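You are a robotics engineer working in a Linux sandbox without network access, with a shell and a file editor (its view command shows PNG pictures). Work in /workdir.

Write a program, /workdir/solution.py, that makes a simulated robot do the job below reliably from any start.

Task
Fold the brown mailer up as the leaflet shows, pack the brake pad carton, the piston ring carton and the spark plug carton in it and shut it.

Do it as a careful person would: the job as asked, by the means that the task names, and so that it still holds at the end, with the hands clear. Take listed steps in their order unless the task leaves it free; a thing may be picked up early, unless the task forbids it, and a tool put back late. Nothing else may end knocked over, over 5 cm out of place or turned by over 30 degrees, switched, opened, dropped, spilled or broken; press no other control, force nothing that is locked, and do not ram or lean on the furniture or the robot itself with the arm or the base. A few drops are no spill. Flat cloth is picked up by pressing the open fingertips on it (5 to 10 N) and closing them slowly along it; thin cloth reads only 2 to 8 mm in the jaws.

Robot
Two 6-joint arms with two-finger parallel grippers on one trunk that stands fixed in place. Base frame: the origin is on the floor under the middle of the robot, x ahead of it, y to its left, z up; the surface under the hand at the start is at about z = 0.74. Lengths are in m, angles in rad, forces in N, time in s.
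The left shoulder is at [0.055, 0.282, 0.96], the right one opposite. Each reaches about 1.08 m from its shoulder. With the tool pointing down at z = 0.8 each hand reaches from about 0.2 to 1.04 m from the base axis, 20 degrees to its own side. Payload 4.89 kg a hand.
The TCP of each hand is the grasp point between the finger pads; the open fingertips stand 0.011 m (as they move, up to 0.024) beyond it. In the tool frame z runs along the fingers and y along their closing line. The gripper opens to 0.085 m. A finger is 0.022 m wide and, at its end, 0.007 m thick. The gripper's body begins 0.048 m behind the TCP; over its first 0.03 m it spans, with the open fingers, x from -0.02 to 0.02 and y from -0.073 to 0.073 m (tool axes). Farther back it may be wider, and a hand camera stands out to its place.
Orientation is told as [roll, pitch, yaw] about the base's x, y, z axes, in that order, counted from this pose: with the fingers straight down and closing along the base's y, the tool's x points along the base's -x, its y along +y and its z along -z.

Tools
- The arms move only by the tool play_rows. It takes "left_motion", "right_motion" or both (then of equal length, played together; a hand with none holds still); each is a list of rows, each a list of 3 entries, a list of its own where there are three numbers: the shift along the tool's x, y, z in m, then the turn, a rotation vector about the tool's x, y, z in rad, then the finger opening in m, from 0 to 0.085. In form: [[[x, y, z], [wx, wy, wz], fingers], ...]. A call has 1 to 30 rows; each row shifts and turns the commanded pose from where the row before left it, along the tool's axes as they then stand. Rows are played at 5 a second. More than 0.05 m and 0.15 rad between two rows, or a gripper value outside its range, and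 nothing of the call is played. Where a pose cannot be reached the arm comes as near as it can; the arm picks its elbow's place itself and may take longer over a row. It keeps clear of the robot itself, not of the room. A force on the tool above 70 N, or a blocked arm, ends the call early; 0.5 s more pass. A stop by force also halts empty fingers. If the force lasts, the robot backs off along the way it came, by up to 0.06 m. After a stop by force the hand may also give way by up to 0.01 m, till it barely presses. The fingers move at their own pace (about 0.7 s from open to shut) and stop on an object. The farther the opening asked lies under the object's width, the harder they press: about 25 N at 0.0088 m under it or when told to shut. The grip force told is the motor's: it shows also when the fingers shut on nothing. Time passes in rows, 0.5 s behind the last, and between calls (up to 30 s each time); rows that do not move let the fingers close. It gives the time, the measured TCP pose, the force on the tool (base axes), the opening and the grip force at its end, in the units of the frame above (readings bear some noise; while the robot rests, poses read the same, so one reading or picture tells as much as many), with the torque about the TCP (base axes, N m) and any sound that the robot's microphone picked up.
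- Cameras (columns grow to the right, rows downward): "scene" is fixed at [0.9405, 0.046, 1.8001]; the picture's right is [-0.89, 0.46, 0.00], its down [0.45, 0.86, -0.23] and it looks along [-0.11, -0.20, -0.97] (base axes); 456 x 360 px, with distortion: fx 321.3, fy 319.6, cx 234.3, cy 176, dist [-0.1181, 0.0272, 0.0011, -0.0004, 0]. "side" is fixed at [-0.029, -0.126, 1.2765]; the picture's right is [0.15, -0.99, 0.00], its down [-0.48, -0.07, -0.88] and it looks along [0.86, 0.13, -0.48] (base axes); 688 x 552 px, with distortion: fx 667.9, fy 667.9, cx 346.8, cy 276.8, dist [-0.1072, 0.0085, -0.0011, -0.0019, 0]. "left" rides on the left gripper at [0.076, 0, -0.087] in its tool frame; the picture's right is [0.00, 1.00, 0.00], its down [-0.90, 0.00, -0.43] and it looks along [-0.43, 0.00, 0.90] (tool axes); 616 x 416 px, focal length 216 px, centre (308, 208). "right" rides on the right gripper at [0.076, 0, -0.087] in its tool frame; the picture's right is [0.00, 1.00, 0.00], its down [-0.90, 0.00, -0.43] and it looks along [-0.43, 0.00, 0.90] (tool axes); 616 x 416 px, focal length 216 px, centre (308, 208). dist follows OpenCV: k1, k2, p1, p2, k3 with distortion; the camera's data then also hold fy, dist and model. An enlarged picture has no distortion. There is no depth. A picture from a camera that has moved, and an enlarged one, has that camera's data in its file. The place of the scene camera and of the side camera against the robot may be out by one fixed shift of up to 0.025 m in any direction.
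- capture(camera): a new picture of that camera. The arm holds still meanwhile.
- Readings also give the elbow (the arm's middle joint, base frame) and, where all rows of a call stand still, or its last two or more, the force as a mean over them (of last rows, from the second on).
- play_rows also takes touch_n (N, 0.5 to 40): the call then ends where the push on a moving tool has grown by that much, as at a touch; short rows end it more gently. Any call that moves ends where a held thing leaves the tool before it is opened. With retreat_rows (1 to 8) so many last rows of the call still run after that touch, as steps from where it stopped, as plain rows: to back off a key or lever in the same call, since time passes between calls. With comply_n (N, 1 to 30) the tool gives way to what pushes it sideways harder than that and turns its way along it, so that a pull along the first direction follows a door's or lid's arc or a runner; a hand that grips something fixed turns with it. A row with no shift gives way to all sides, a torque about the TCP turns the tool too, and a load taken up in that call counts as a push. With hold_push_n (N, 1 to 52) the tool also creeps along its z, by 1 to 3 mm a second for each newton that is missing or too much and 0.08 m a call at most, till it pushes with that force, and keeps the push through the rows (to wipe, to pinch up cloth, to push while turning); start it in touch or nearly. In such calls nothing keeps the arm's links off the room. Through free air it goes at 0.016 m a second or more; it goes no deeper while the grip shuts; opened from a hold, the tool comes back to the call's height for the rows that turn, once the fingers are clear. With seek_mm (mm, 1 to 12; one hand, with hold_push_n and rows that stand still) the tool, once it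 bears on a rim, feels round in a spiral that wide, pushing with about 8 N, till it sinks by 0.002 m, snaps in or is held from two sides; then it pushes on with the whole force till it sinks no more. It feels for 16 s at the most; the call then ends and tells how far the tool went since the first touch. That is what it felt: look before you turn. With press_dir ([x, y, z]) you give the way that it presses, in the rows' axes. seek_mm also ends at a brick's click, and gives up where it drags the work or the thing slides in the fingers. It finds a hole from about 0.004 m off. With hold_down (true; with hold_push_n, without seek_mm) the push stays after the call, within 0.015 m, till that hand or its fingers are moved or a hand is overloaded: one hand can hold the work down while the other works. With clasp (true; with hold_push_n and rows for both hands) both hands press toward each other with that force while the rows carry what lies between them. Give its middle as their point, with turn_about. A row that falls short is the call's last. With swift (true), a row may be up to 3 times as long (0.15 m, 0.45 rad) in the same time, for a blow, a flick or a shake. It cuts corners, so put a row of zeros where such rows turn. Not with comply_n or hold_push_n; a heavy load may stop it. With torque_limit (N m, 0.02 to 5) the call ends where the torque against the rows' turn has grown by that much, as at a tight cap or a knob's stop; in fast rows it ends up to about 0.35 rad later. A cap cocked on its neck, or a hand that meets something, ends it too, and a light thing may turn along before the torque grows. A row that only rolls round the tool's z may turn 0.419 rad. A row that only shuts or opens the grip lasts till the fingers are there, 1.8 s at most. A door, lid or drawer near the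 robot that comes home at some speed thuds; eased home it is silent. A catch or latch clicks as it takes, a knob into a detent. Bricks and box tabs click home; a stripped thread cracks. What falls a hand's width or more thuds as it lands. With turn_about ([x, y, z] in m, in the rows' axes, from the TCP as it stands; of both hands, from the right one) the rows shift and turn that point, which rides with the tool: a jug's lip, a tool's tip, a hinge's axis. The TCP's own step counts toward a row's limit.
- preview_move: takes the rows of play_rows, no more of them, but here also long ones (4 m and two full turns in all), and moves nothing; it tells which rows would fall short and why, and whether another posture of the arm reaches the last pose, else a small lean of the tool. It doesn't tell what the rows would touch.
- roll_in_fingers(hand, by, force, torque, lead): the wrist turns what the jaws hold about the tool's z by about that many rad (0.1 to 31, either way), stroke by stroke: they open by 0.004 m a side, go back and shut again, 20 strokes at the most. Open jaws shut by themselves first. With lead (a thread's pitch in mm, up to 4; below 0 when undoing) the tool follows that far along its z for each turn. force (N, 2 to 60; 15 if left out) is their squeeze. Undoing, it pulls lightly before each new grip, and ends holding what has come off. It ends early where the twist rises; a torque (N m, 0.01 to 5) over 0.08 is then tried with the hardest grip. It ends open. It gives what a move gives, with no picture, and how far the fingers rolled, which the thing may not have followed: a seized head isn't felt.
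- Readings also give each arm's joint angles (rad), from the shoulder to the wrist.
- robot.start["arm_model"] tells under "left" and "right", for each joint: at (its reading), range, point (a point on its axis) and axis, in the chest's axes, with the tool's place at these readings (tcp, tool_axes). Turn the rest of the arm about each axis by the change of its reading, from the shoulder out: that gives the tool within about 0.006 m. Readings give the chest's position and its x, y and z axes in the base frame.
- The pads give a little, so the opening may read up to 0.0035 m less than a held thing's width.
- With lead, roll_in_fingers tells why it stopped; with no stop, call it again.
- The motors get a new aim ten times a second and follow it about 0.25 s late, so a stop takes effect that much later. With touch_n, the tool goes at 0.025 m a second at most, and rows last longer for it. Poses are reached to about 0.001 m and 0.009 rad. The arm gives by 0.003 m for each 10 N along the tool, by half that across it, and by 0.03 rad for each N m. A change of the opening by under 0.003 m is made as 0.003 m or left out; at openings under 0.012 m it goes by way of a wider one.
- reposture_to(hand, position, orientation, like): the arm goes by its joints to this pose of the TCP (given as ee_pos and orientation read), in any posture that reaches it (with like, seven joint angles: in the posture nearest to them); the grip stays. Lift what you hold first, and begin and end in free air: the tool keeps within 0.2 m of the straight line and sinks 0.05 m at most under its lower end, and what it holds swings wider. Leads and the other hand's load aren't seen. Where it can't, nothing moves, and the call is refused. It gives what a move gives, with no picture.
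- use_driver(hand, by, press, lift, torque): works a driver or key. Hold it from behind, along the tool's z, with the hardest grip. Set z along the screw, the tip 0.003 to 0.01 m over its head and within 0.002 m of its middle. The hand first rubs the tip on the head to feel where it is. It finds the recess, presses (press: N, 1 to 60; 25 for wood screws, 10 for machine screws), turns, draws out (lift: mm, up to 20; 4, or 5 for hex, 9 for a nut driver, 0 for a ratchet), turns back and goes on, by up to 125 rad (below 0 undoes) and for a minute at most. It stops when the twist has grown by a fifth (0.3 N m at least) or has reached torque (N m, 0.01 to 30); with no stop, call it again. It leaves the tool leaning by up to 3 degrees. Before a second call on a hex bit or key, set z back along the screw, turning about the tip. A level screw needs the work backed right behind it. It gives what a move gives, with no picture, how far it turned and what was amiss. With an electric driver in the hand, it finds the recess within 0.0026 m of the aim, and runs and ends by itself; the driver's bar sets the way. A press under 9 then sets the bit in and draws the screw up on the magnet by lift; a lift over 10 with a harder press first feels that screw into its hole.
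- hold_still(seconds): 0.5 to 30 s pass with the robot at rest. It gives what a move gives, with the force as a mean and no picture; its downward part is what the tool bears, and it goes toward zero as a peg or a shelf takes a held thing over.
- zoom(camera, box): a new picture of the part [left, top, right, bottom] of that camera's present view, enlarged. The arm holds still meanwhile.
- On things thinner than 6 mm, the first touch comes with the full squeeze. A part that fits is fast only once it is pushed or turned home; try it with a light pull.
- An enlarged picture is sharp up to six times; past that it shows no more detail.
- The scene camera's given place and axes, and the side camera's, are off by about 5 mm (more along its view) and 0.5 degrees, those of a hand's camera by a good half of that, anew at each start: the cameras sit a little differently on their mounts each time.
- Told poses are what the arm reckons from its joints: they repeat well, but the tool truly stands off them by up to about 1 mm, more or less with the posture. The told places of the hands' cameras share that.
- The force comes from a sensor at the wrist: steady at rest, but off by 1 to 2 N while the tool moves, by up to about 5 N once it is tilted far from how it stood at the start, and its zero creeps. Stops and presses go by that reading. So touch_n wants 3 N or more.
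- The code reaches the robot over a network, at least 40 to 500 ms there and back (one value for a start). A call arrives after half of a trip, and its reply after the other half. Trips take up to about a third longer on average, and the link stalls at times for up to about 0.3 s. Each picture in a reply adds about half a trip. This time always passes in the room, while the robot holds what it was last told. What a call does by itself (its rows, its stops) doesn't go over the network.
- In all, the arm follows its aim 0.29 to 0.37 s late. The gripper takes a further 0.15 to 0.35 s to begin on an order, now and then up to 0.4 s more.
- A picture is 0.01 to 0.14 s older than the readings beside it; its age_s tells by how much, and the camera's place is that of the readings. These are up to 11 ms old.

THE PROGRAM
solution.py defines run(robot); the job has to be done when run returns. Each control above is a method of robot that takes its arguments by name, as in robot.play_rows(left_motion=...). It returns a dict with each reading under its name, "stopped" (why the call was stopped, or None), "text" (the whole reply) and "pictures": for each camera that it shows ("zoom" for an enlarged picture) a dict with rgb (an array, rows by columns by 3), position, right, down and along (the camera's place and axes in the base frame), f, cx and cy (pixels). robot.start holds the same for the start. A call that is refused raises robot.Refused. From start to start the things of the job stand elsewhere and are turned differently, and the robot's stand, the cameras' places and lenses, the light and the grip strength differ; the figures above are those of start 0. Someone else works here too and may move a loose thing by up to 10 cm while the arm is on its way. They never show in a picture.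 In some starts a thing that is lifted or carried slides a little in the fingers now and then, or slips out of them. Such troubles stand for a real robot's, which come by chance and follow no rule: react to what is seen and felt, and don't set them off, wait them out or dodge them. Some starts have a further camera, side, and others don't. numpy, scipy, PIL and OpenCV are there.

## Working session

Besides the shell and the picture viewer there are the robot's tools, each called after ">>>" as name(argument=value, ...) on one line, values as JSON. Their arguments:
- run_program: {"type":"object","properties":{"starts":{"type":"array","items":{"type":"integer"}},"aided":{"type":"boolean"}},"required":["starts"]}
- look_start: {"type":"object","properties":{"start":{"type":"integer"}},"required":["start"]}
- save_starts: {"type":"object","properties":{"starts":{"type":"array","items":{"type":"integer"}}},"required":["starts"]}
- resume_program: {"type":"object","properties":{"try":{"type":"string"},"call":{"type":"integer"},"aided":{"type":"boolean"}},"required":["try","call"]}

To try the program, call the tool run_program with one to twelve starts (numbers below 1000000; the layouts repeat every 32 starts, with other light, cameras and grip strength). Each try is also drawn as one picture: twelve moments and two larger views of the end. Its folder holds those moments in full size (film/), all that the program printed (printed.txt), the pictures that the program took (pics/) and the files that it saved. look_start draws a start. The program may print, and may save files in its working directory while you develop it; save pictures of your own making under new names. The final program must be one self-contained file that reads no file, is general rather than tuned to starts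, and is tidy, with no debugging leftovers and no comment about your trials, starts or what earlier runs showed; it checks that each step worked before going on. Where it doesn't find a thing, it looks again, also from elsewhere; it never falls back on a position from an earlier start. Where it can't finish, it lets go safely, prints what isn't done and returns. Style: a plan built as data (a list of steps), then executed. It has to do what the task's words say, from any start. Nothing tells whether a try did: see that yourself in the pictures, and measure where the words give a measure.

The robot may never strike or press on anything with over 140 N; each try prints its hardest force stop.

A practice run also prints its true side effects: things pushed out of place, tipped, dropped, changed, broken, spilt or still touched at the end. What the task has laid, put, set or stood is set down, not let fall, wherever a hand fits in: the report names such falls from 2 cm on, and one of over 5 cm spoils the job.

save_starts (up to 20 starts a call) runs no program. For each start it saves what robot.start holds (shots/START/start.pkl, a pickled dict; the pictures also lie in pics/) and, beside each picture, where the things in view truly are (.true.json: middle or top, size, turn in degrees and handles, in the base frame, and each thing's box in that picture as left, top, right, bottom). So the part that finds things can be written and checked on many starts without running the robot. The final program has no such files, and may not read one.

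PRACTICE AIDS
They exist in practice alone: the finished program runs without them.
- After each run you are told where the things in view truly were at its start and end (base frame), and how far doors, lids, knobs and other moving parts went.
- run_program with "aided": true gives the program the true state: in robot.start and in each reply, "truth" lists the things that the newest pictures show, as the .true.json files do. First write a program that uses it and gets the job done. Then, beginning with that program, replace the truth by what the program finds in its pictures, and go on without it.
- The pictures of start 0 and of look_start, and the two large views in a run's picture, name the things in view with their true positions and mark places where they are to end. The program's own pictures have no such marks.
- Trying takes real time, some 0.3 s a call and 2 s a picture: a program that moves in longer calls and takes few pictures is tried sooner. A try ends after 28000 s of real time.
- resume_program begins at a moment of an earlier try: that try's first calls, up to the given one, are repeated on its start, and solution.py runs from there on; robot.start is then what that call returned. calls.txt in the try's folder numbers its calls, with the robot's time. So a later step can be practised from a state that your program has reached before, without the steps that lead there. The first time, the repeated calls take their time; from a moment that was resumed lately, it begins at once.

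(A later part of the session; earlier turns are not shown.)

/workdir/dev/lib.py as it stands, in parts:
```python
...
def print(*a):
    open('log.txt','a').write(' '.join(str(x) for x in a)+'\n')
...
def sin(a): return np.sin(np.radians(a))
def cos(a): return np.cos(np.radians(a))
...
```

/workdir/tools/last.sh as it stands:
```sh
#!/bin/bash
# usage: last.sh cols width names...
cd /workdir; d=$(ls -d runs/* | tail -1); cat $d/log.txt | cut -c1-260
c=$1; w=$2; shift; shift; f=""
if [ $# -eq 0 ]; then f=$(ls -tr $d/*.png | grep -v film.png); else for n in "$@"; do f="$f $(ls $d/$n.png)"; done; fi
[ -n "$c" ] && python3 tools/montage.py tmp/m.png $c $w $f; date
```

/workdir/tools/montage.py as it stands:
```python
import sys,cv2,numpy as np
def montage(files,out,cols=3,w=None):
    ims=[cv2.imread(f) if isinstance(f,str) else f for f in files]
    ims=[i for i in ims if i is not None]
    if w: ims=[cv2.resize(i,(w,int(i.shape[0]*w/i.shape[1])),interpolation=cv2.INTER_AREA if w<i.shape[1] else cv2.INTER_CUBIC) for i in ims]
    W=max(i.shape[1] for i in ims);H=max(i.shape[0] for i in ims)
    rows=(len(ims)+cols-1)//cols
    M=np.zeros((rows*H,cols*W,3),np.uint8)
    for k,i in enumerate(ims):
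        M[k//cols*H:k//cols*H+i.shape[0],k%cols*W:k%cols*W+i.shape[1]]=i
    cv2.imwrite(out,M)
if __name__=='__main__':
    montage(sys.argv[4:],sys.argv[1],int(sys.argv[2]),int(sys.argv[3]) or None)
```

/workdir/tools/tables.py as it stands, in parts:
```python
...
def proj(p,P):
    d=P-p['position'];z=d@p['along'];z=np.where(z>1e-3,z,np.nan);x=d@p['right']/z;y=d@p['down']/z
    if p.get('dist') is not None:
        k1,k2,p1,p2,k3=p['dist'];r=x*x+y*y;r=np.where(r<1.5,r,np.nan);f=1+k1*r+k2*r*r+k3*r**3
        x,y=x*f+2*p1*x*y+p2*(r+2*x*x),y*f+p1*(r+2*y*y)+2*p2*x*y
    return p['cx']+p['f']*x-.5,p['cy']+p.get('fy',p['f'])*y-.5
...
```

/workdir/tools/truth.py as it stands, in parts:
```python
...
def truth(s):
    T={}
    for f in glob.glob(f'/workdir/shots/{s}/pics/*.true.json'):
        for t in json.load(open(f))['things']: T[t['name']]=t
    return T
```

>>> resume_program(try="039_start4", call=129, aided=true)

```text
start 4: the program ran to its end; ended at 354 s after 30 calls; force stops 0; side effects: none; picture: runs/042_start4/film.png
truly, at the start (base frame, m): brown mailer middle [0.633, -0.188, 0.741], turned -47.0 degrees; brake pad carton middle [0.471, 0.099, 0.751], turned 166.0 degrees; brown mailer inside top [0.636, -0.185, 0.743], turned -47.0 degrees; piston ring carton middle [0.753, 0.129, 0.749], turned 156.0 degrees; spark plug carton middle [0.861, -0.26, 0.752], turned -55.0 degrees; brown mailer left back ear middle [0.611, -0.043, 0.741], turned to 0.0 degrees (shut 90.0, open 0.0); brown mailer left inner wall middle [0.507, -0.054, 0.741], turned to 0.0 degrees (shut 90.0, open 0.0); brown mailer left lid wing middle [0.684, 0.007, 0.741], turned to 0.0 degrees (shut 90.0, open 0.0); brown mailer front wall middle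 [0.571, -0.247, 0.741], turned to 0.0 degrees (shut 90.0, open 0.0); brown mailer left wall top middle [0.527, -0.076, 0.741], turned to 0.0 degrees (shut 90.0, open 0.0); brown mailer left outer wall middle [0.547, -0.097, 0.741], turned to -0.0 degrees (shut 90.0, open 0.0); brown mailer right front ear middle [0.655, -0.334, 0.741], turned to -0.0 degrees (shut 90.0, open 0.0); brown mailer left front ear middle [0.489, -0.158, 0.741], turned to -0.0 degrees (shut 90.0, open 0.0); brown mailer right outer wall middle [0.719, -0.279, 0.741], turned to -0.0 degrees (shut 90.0, open 0.0); brown mailer right wall top middle [0.74, -0.301, 0.741], turned to 0.0 degrees (shut 90.0, open 0.0); brown mailer lid middle [0.756, -0.072, 0.741], turned to -0.0 degrees (shut 90.0, open 0.0)
truly, at the end (base frame, m): brown mailer middle [0.591, -0.199, 0.741], turned -46.0 degrees; brake pad carton middle [0.469, 0.1, 0.751], turned 165.0 degrees; brown mailer inside top [0.594, -0.196, 0.743], turned -46.0 degrees; piston ring carton middle [0.556, -0.16, 0.752], turned 134.0 degrees; spark plug carton middle [0.638, -0.243, 0.755], turned -137.0 degrees; brown mailer left wall top middle [0.525, -0.13, 0.795], turned to 89.5 degrees (shut 90.0, open 0.0); brown mailer left lid wing middle [0.531, -0.137, 0.773], turned to 93.2 degrees (shut 90.0, open 0.0); brown mailer left outer wall middle [0.522, -0.128, 0.768], turned to 89.5 degrees (shut 90.0, open 0.0); brown mailer left inner wall middle [0.527, -0.133, 0.769], turned to 89.7 degrees (shut 90.0, open 0.0); brown mailer left front ear middle [0.501, -0.154, 0.767], turned to 89.5 degrees (shut 90.0, open 0.0); brown mailer lid middle [0.591, -0.198, 0.792], turned to 91.1 degrees (shut 90.0, open 0.0); brown mailer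 tuck flap middle [0.551, -0.238, 0.767], turned to 88.4 degrees (shut 90.0, open 0.0); brown mailer front wall middle [0.549, -0.24, 0.768], turned to 89.2 degrees (shut 90.0, open 0.0); brown mailer back wall middle [0.633, -0.158, 0.768], turned to 91.1 degrees (shut 90.0, open 0.0); brown mailer right wall top middle [0.658, -0.267, 0.794], turned to 93.8 degrees (shut 90.0, open 0.0); brown mailer right outer wall middle [0.66, -0.269, 0.768], turned to 89.5 degrees (shut 90.0, open 0.0)
truly, parts that move: brown mailer left back ear turns from 90 (shut) to 0 (open) degrees: 0 at the start, 0 to 0 on the way, 0 at the end; brown mailer left inner wall turns from 90 (shut) to 0 (open) degrees: 0 at the start, 0 to 89.8 on the way, 89.7 at the end; brown mailer left lid wing turns from 90 (shut) to 0 (open) degrees: 0 at the start, 0 to 93.3 on the way, 93.2 at the end; brown mailer front wall turns from 90 (shut) to 0 (open) degrees: 0 at the start, 0 to 89.5 on the way, 89.2 at the end; brown mailer left wall top turns from 90 (shut) to 0 (open) degrees: 0 at the start, 0 to 89.5 on the way, 89.5 at the end; brown mailer left outer wall turns from 90 (shut) to 0 (open) degrees: -0 at the start, -0 to 90.5 on the way, 89.5 at the end; brown mailer right front ear turns from 90 (shut) to 0 (open) degrees: -0 at the start, -0 to 89.5 on the way, 89.5 at the end; brown mailer left front ear turns from 90 (shut) to 0 (open) degrees: -0 at the start, -0 to 90.2 on the way, 89.5 at the end
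```

```bash
cd /workdir && tools/last.sh 3 400
```

```text
frame 587 -199 -46
#1 t300 L -103,-11,58.6 F 0,0,1 g50 | F=89 B=90 LFE=90 LO=90 LT=90 LI=90 RT=94 LW=93 RW=93 @(-1,1,2) 0
#2 t302 L -102,-10,53.0 F -1,1,18 g54 | @(-0,1,2) 0
#3 t304 R 40,59,182.3 F 1,-4,2 g3 | T=22
#4 t306 R 40,61,179.3 F 3,-6,4 g3 | B=88 Lid=-2 T=46 @(-0,3,2) 0
#5 t308 R 41,64,174.3 F 4,-8,6 g3 | Lid=-4 T=72 @(1,3,1) 0
#6 t310 R 42,70,166.2 F 3,-10,4 g3 | B=87 Lid=-6 T=104 @(2,4,1) 0
  pic b 
#8 t313 R 40,48,178.7 F 5,-4,5 g3 | B=90 Lid=2 T=51 @(2,4,2) 0
#9 t315 R 40,12,206.3 F 2,-5,2 g85 | @(2,4,1) 0
#10 t318 R -0,29,163.7 F 0,0,1 g85 | 
  pic c 
#12 t321 R 1,-35,145.8 F 0,3,3 g86 | Lid=40
#13 t323 R -0,-18,121.6 F 0,3,4 g86 | Lid=42
  pic d 
#15 t325 R -0,-20,114.7 F 0,2,2 g75 | Lid=46 T=52
#16 t327 R 0,-19,106.9 F 1,1,2 g69 | Lid=49 T=66
#17 t329 R 0,-18,100.3 F 0,-2,4 g60 | Lid=51 T=88
#18 t331 R 0,-18,94.6 F 1,-3,4 g50 | Lid=54 T=103
#19 t332 R 0,-23,82.3 F 2,-4,4 g50 | Lid=63
#20 t334 R 0,-27,68.5 F 1,-5,2 g50 | Lid=72 T=101
  pic e 
#22 t337 R 0,-53,74.7 F -0,1,2 g50 | Lid=77 RFE=90
#23 t339 R 0,-55,64.0 F 1,0,2 g50 | Lid=84 T=95 @(3,3,1) 0
#24 t341 R 0,-54,52.9 F 1,-1,5 g50 | Lid=91 T=88
  pic f 
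#26 t344 R 1,-55,115.4 F -0,-0,0 g50 | 
   >> ['stopped in row 4 (left hand): the held thing left the tool; the commanded pose is now the measured one']
#28 t347 L -103,-10,95.1 F -0,-0,1 g49 R 240,-0,150.3 F 1,-1,0 g61 | RO=90
#29 t353 L -103,-10,95.0 F -0,0,1 g49 R 240,-0,150.2 F 0,-0,1 g61 | 
  pic g 
F=89 B=91 Lid=91 T=88 LFE=90 LO=90 LT=90 LI=90 RO=90 RT=94 LW=93
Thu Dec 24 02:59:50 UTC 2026
```

View /workdir/tmp/m.png

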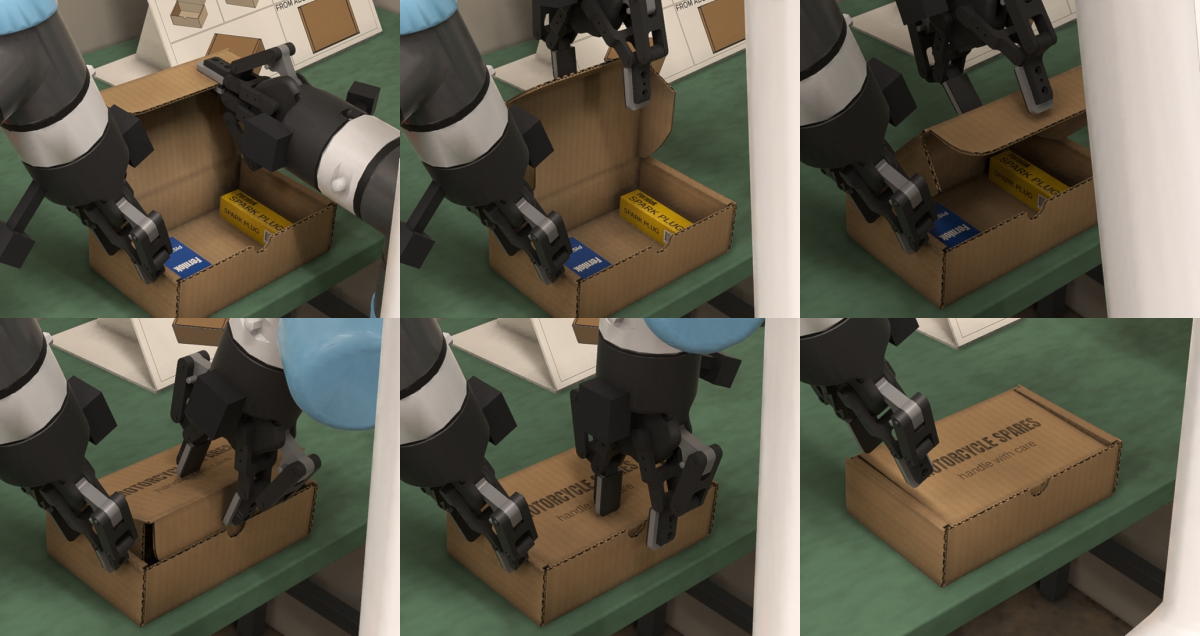

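```bash
cd /workdir
cat tools/montage.py tools/truth.py tools/tables.py; ls shots/3 shots/3/pics; python3 - <<'E'
import sys,pickle,numpy as np,cv2
sys.path.insert(0,'tools')
from truth import truth
ims=[];S={}
for i in range(32):
    d=pickle.load(open(f'shots/{i}/start.pkl','rb')); p=d['pictures']['scene']
    ims.append(cv2.resize(p['rgb'][:,:,::-1],(240,190),interpolation=cv2.INTER_AREA))
    if i<8: print(p['rgb'].shape,np.round(p['position'],2),round(p['f']),list(p))
    for n,t in truth(i).items():
        if 'carton' in n or n=='brown mailer': S.setdefault(n,set()).add((tuple(t['size']),t['centre'][2]))
print(S)
cv2.imwrite('tmp/m.png',np.vstack([np.hstack(ims[i:i+8]) for i in range(0,32,8)]))
E
```

```text
import sys,cv2,numpy as np
def montage(files,out,cols=3,w=None):
    ims=[cv2.imread(f) if isinstance(f,str) else f for f in files]
    ims=[i for i in ims if i is not None]
    if w: ims=[cv2.resize(i,(w,int(i.shape[0]*w/i.shape[1])),interpolation=cv2.INTER_AREA if w<i.shape[1] else cv2.INTER_CUBIC) for i in ims]
    W=max(i.shape[1] for i in ims);H=max(i.shape[0] for i in ims)
    rows=(len(ims)+cols-1)//cols
    M=np.zeros((rows*H,cols*W,3),np.uint8)
    for k,i in enumerate(ims):
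        M[k//cols*H:k//cols*H+i.shape[0],k%cols*W:k%cols*W+i.shape[1]]=i
    cv2.imwrite(out,M)
if __name__=='__main__':
    montage(sys.argv[4:],sys.argv[1],int(sys.argv[2]),int(sys.argv[3]) or None)
import json,glob
def truth(s):
    T={}
    for f in glob.glob(f'/workdir/shots/{s}/pics/*.true.json'):
        for t in json.load(open(f))['things']: T[t['name']]=t
    return T
import sys;sys.path[:0]=['tools']
import numpy as np,cv2,pickle,json,glob
from montage import montage
def proj(p,P):
    d=P-p['position'];z=d@p['along'];z=np.where(z>1e-3,z,np.nan);x=d@p['right']/z;y=d@p['down']/z
    if p.get('dist') is not None:
        k1,k2,p1,p2,k3=p['dist'];r=x*x+y*y;r=np.where(r<1.5,r,np.nan);f=1+k1*r+k2*r*r+k3*r**3
        x,y=x*f+2*p1*x*y+p2*(r+2*x*x),y*f+p1*(r+2*y*y)+2*p2*x*y
    return p['cx']+p['f']*x-.5,p['cy']+p.get('fy',p['f'])*y-.5
if __name__=='__main__':
  ims=[]
  for s in range(32):
    d=pickle.load(open(f'shots/{s}/start.pkl','rb'));p=d['pictures']['scene']
    Y,X=np.meshgrid(np.arange(.6,-.9,-.004),np.arange(1.7,.2,-.004))
    u,v=proj(p,np.dstack([X,Y,X*0+.74]))
    im=cv2.remap(p['rgb'][:,:,::-1].copy(),np.nan_to_num(u,nan=-9).astype('f'),np.nan_to_num(v,nan=-9).astype('f'),cv2.INTER_LINEAR)
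    f=im.astype(float);m=((f[...,1]>1.15*f[...,2])&(f[...,1]>1.05*f[...,0])).astype('u1')
    m=cv2.morphologyEx(m,cv2.MORPH_OPEN,np.ones((2,2)))
    n,l,st,_=cv2.connectedComponentsWithStats(m);k=1+np.argmax(st[1:,4]);P=np.c_[X[l==k],Y[l==k]].astype('f')
    r=cv2.minAreaRect(P*1000);print(s,np.round(r[0]),np.round(r[1]),round(r[2]),p['rgb'].shape[:2],round(p['f']),np.round(p['position'],2),p.get('model'),d['pictures']['left']['rgb'].shape[:2],d['pictures']['left']['f'],d['pictures']['left'].get('dist'))
    for x in np.arange(.2,1.7,.2): cv2.line(im,(0,int((1.7-x)/.004)),(8,int((1.7-x)/.004)),(255,255,255))
    cv2.drawMarker(im,(150,250),(255,255,0));cv2.putText(im,str(s),(10,20),0,.7,(0,255,255),2);ims.append(im)
  montage(ims,'tmp/m.png',8,240)
shots/3:
pics
start.pkl

shots/3/pics:
000_left.json
000_left.png
000_left.true.json
000_right.json
000_right.png
000_right.true.json
000_scene.json
000_scene.png
000_scene.true.json
000_side.json
000_side.png
000_side.true.json
(360, 456, 3) [0.94 0.05 1.8 ] 321 ['position', 'right', 'down', 'along', 'f', 'cx', 'cy', 'fy', 'dist', 'model', 'age_s', 'rgb']
(360, 456, 3) [ 1.04 -0.15  1.79] 274 ['position', 'right', 'down', 'along', 'f', 'cx', 'cy', 'fy', 'dist', 'model', 'age_s', 'rgb']
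(360, 456, 3) [ 0.72 -0.47  1.78] 376 ['position', 'right', 'down', 'along', 'f', 'cx', 'cy', 'fy', 'dist', 'model', 'age_s', 'rgb']
(360, 456, 3) [ 0.64 -0.45  1.8 ] 327 ['position', 'right', 'down', 'along', 'f', 'cx', 'cy', 'fy', 'dist', 'model', 'age_s', 'rgb']
(360, 456, 3) [ 0.88 -0.11  1.8 ] 360 ['position', 'right', 'down', 'along', 'f', 'cx', 'cy', 'fy', 'dist', 'model', 'age_s', 'rgb']
(360, 456, 3) [0.87 0.04 1.84] 320 ['position', 'right', 'down', 'along', 'f', 'cx', 'cy', 'fy', 'dist', 'model', 'age_s', 'rgb']
(360, 456, 3) [ 0.63 -0.48  1.83] 380 ['position', 'right', 'down', 'along', 'f', 'cx', 'cy', 'fy', 'dist', 'model', 'age_s', 'rgb']
(360, 456, 3) [ 0.63 -0.43  1.81] 335 ['position', 'right', 'down', 'along', 'f', 'cx', 'cy', 'fy', 'dist', 'model', 'age_s', 'rgb']
{'brown mailer': {((0.196, 0.118, 0.003), 0.741), ((0.196, 0.118, 0.003), 0.742)}, 'brake pad carton': {((0.084, 0.052, 0.022), 0.751)}, 'piston ring carton': {((0.056, 0.056, 0.018), 0.749)}, 'spark plug carton': {((0.088, 0.024, 0.024), 0.752)}}
```

View /workdir/tmp/m.png

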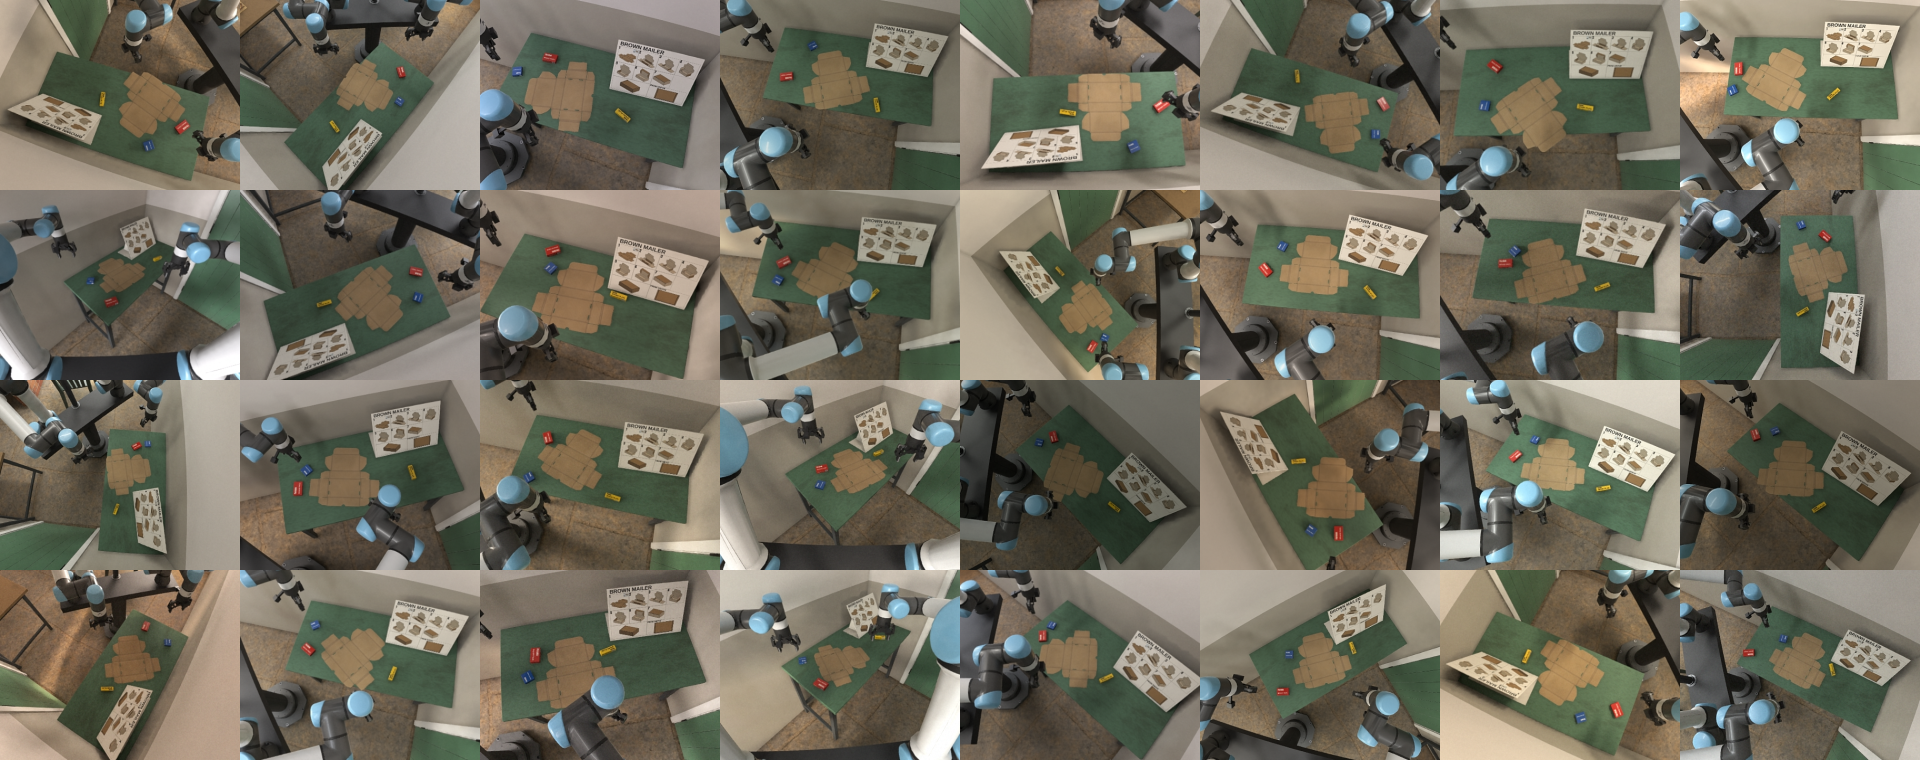

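```bash
cd /workdir && cat > tools/col.py <<'E'
import sys,pickle,numpy as np,cv2,json
sys.path.insert(0,'tools')
from truth import truth
from tables import proj
from montage import montage
np.set_printoptions(precision=2,suppress=True,linewidth=200)
S={};ims=[]
for i in range(32):
    d=pickle.load(open(f'shots/{i}/start.pkl','rb'))
    if i%4==1: ims+=[d['pictures']['right']['rgb'][:,:,::-1]]
    for c in('left','right','scene'):
        p=d['pictures'][c]; im=cv2.blur(p['rgb'].astype('f'),(3,3))+2; L=np.log(im); F=np.dstack([L[...,0]-L[...,1],L[...,2]-L[...,1],L[...,1]])
        g=(F[...,0]<-.12)&(F[...,1]<-.08); t=np.median(F[g],0); S.setdefault('table',[]).append(t)
        for th in json.load(open(f'shots/{i}/pics/000_{c}.true.json'))['things']:
            n=th['name']
            if 'carton' in n or n=='brown mailer':
                a=np.radians(th['yaw']); R=np.array([[np.cos(a),-np.sin(a),0],[np.sin(a),np.cos(a),0],[0,0,1]])
                P=th['centre']+(np.c_[np.random.rand(200,2)*.7-.35,np.full(200,.5)]*th['size'])@R.T
                if c=='scene' and n!='brown mailer': continue
                u,v=proj(p,P); ok=(u>0)&(v>0)&(u<im.shape[1]-1)&(v<im.shape[0]-1)
                if ok.sum()>100:
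                    f=np.median(F[v[ok].round().astype(int),u[ok].round().astype(int)],0); S.setdefault(n,[]).append(f); S.setdefault(n+' rel',[]).append(f-t)
for n,v in S.items(): print(n,len(v),*np.percentile(v,[0,10,50,90,100],axis=0).T)
montage(ims,'tmp/m.png',4,400)
E
python3 tools/col.py; cat shots/3/pics/000_left.json
```

```text
table 96 [-0.34 -0.28 -0.24 -0.2  -0.14] [-0.34 -0.3  -0.26 -0.22 -0.17] [3.98 4.39 4.67 4.85 4.97]
brown mailer 96 [0.04 0.14 0.19 0.22 0.29] [-0.43 -0.37 -0.33 -0.28 -0.09] [4.29 4.63 4.92 5.13 5.25]
brown mailer rel 96 [0.28 0.42 0.43 0.45 0.47] [-0.1  -0.09 -0.08 -0.04  0.14] [0.02 0.18 0.26 0.34 0.43]
brake pad carton 48 [0.6  0.66 0.85 1.05 1.19] [-0.27 -0.19 -0.15 -0.1  -0.05] [3.71 4.1  4.44 4.66 4.81]
brake pad carton rel 48 [0.85 0.92 1.09 1.32 1.4 ] [0.05 0.07 0.11 0.13 0.18] [-0.74 -0.55 -0.33 -0.1   0.06]
piston ring carton 52 [-0.57 -0.43 -0.36 -0.27 -0.17] [0.33 0.38 0.45 0.5  0.6 ] [4.16 4.33 4.56 4.73 4.83]
piston ring carton rel 52 [-0.31 -0.19 -0.1  -0.03  0.04] [0.57 0.64 0.7  0.76 0.8 ] [-0.4  -0.28 -0.17 -0.05  0.  ]
spark plug carton 62 [0.   0.04 0.18 0.23 0.26] [-1.34 -1.22 -1.03 -0.08 -0.01] [3.55 4.07 5.02 5.2  5.35]
spark plug carton rel 62 [0.26 0.29 0.43 0.45 0.46] [-1.03 -0.95 -0.77  0.17  0.22] [-1.13 -0.7   0.29  0.42  0.49]
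{"position": [0.5131, 0.1735, 1.1139], "right": [-0.0035, 1.0, 0.0007], "down": [0.9031, 0.0028, 0.4294], "along": [0.4294, 0.0021, -0.9031], "f": 216.3, "cx": 308.0, "cy": 208.0, "age_s": 0.043}
```

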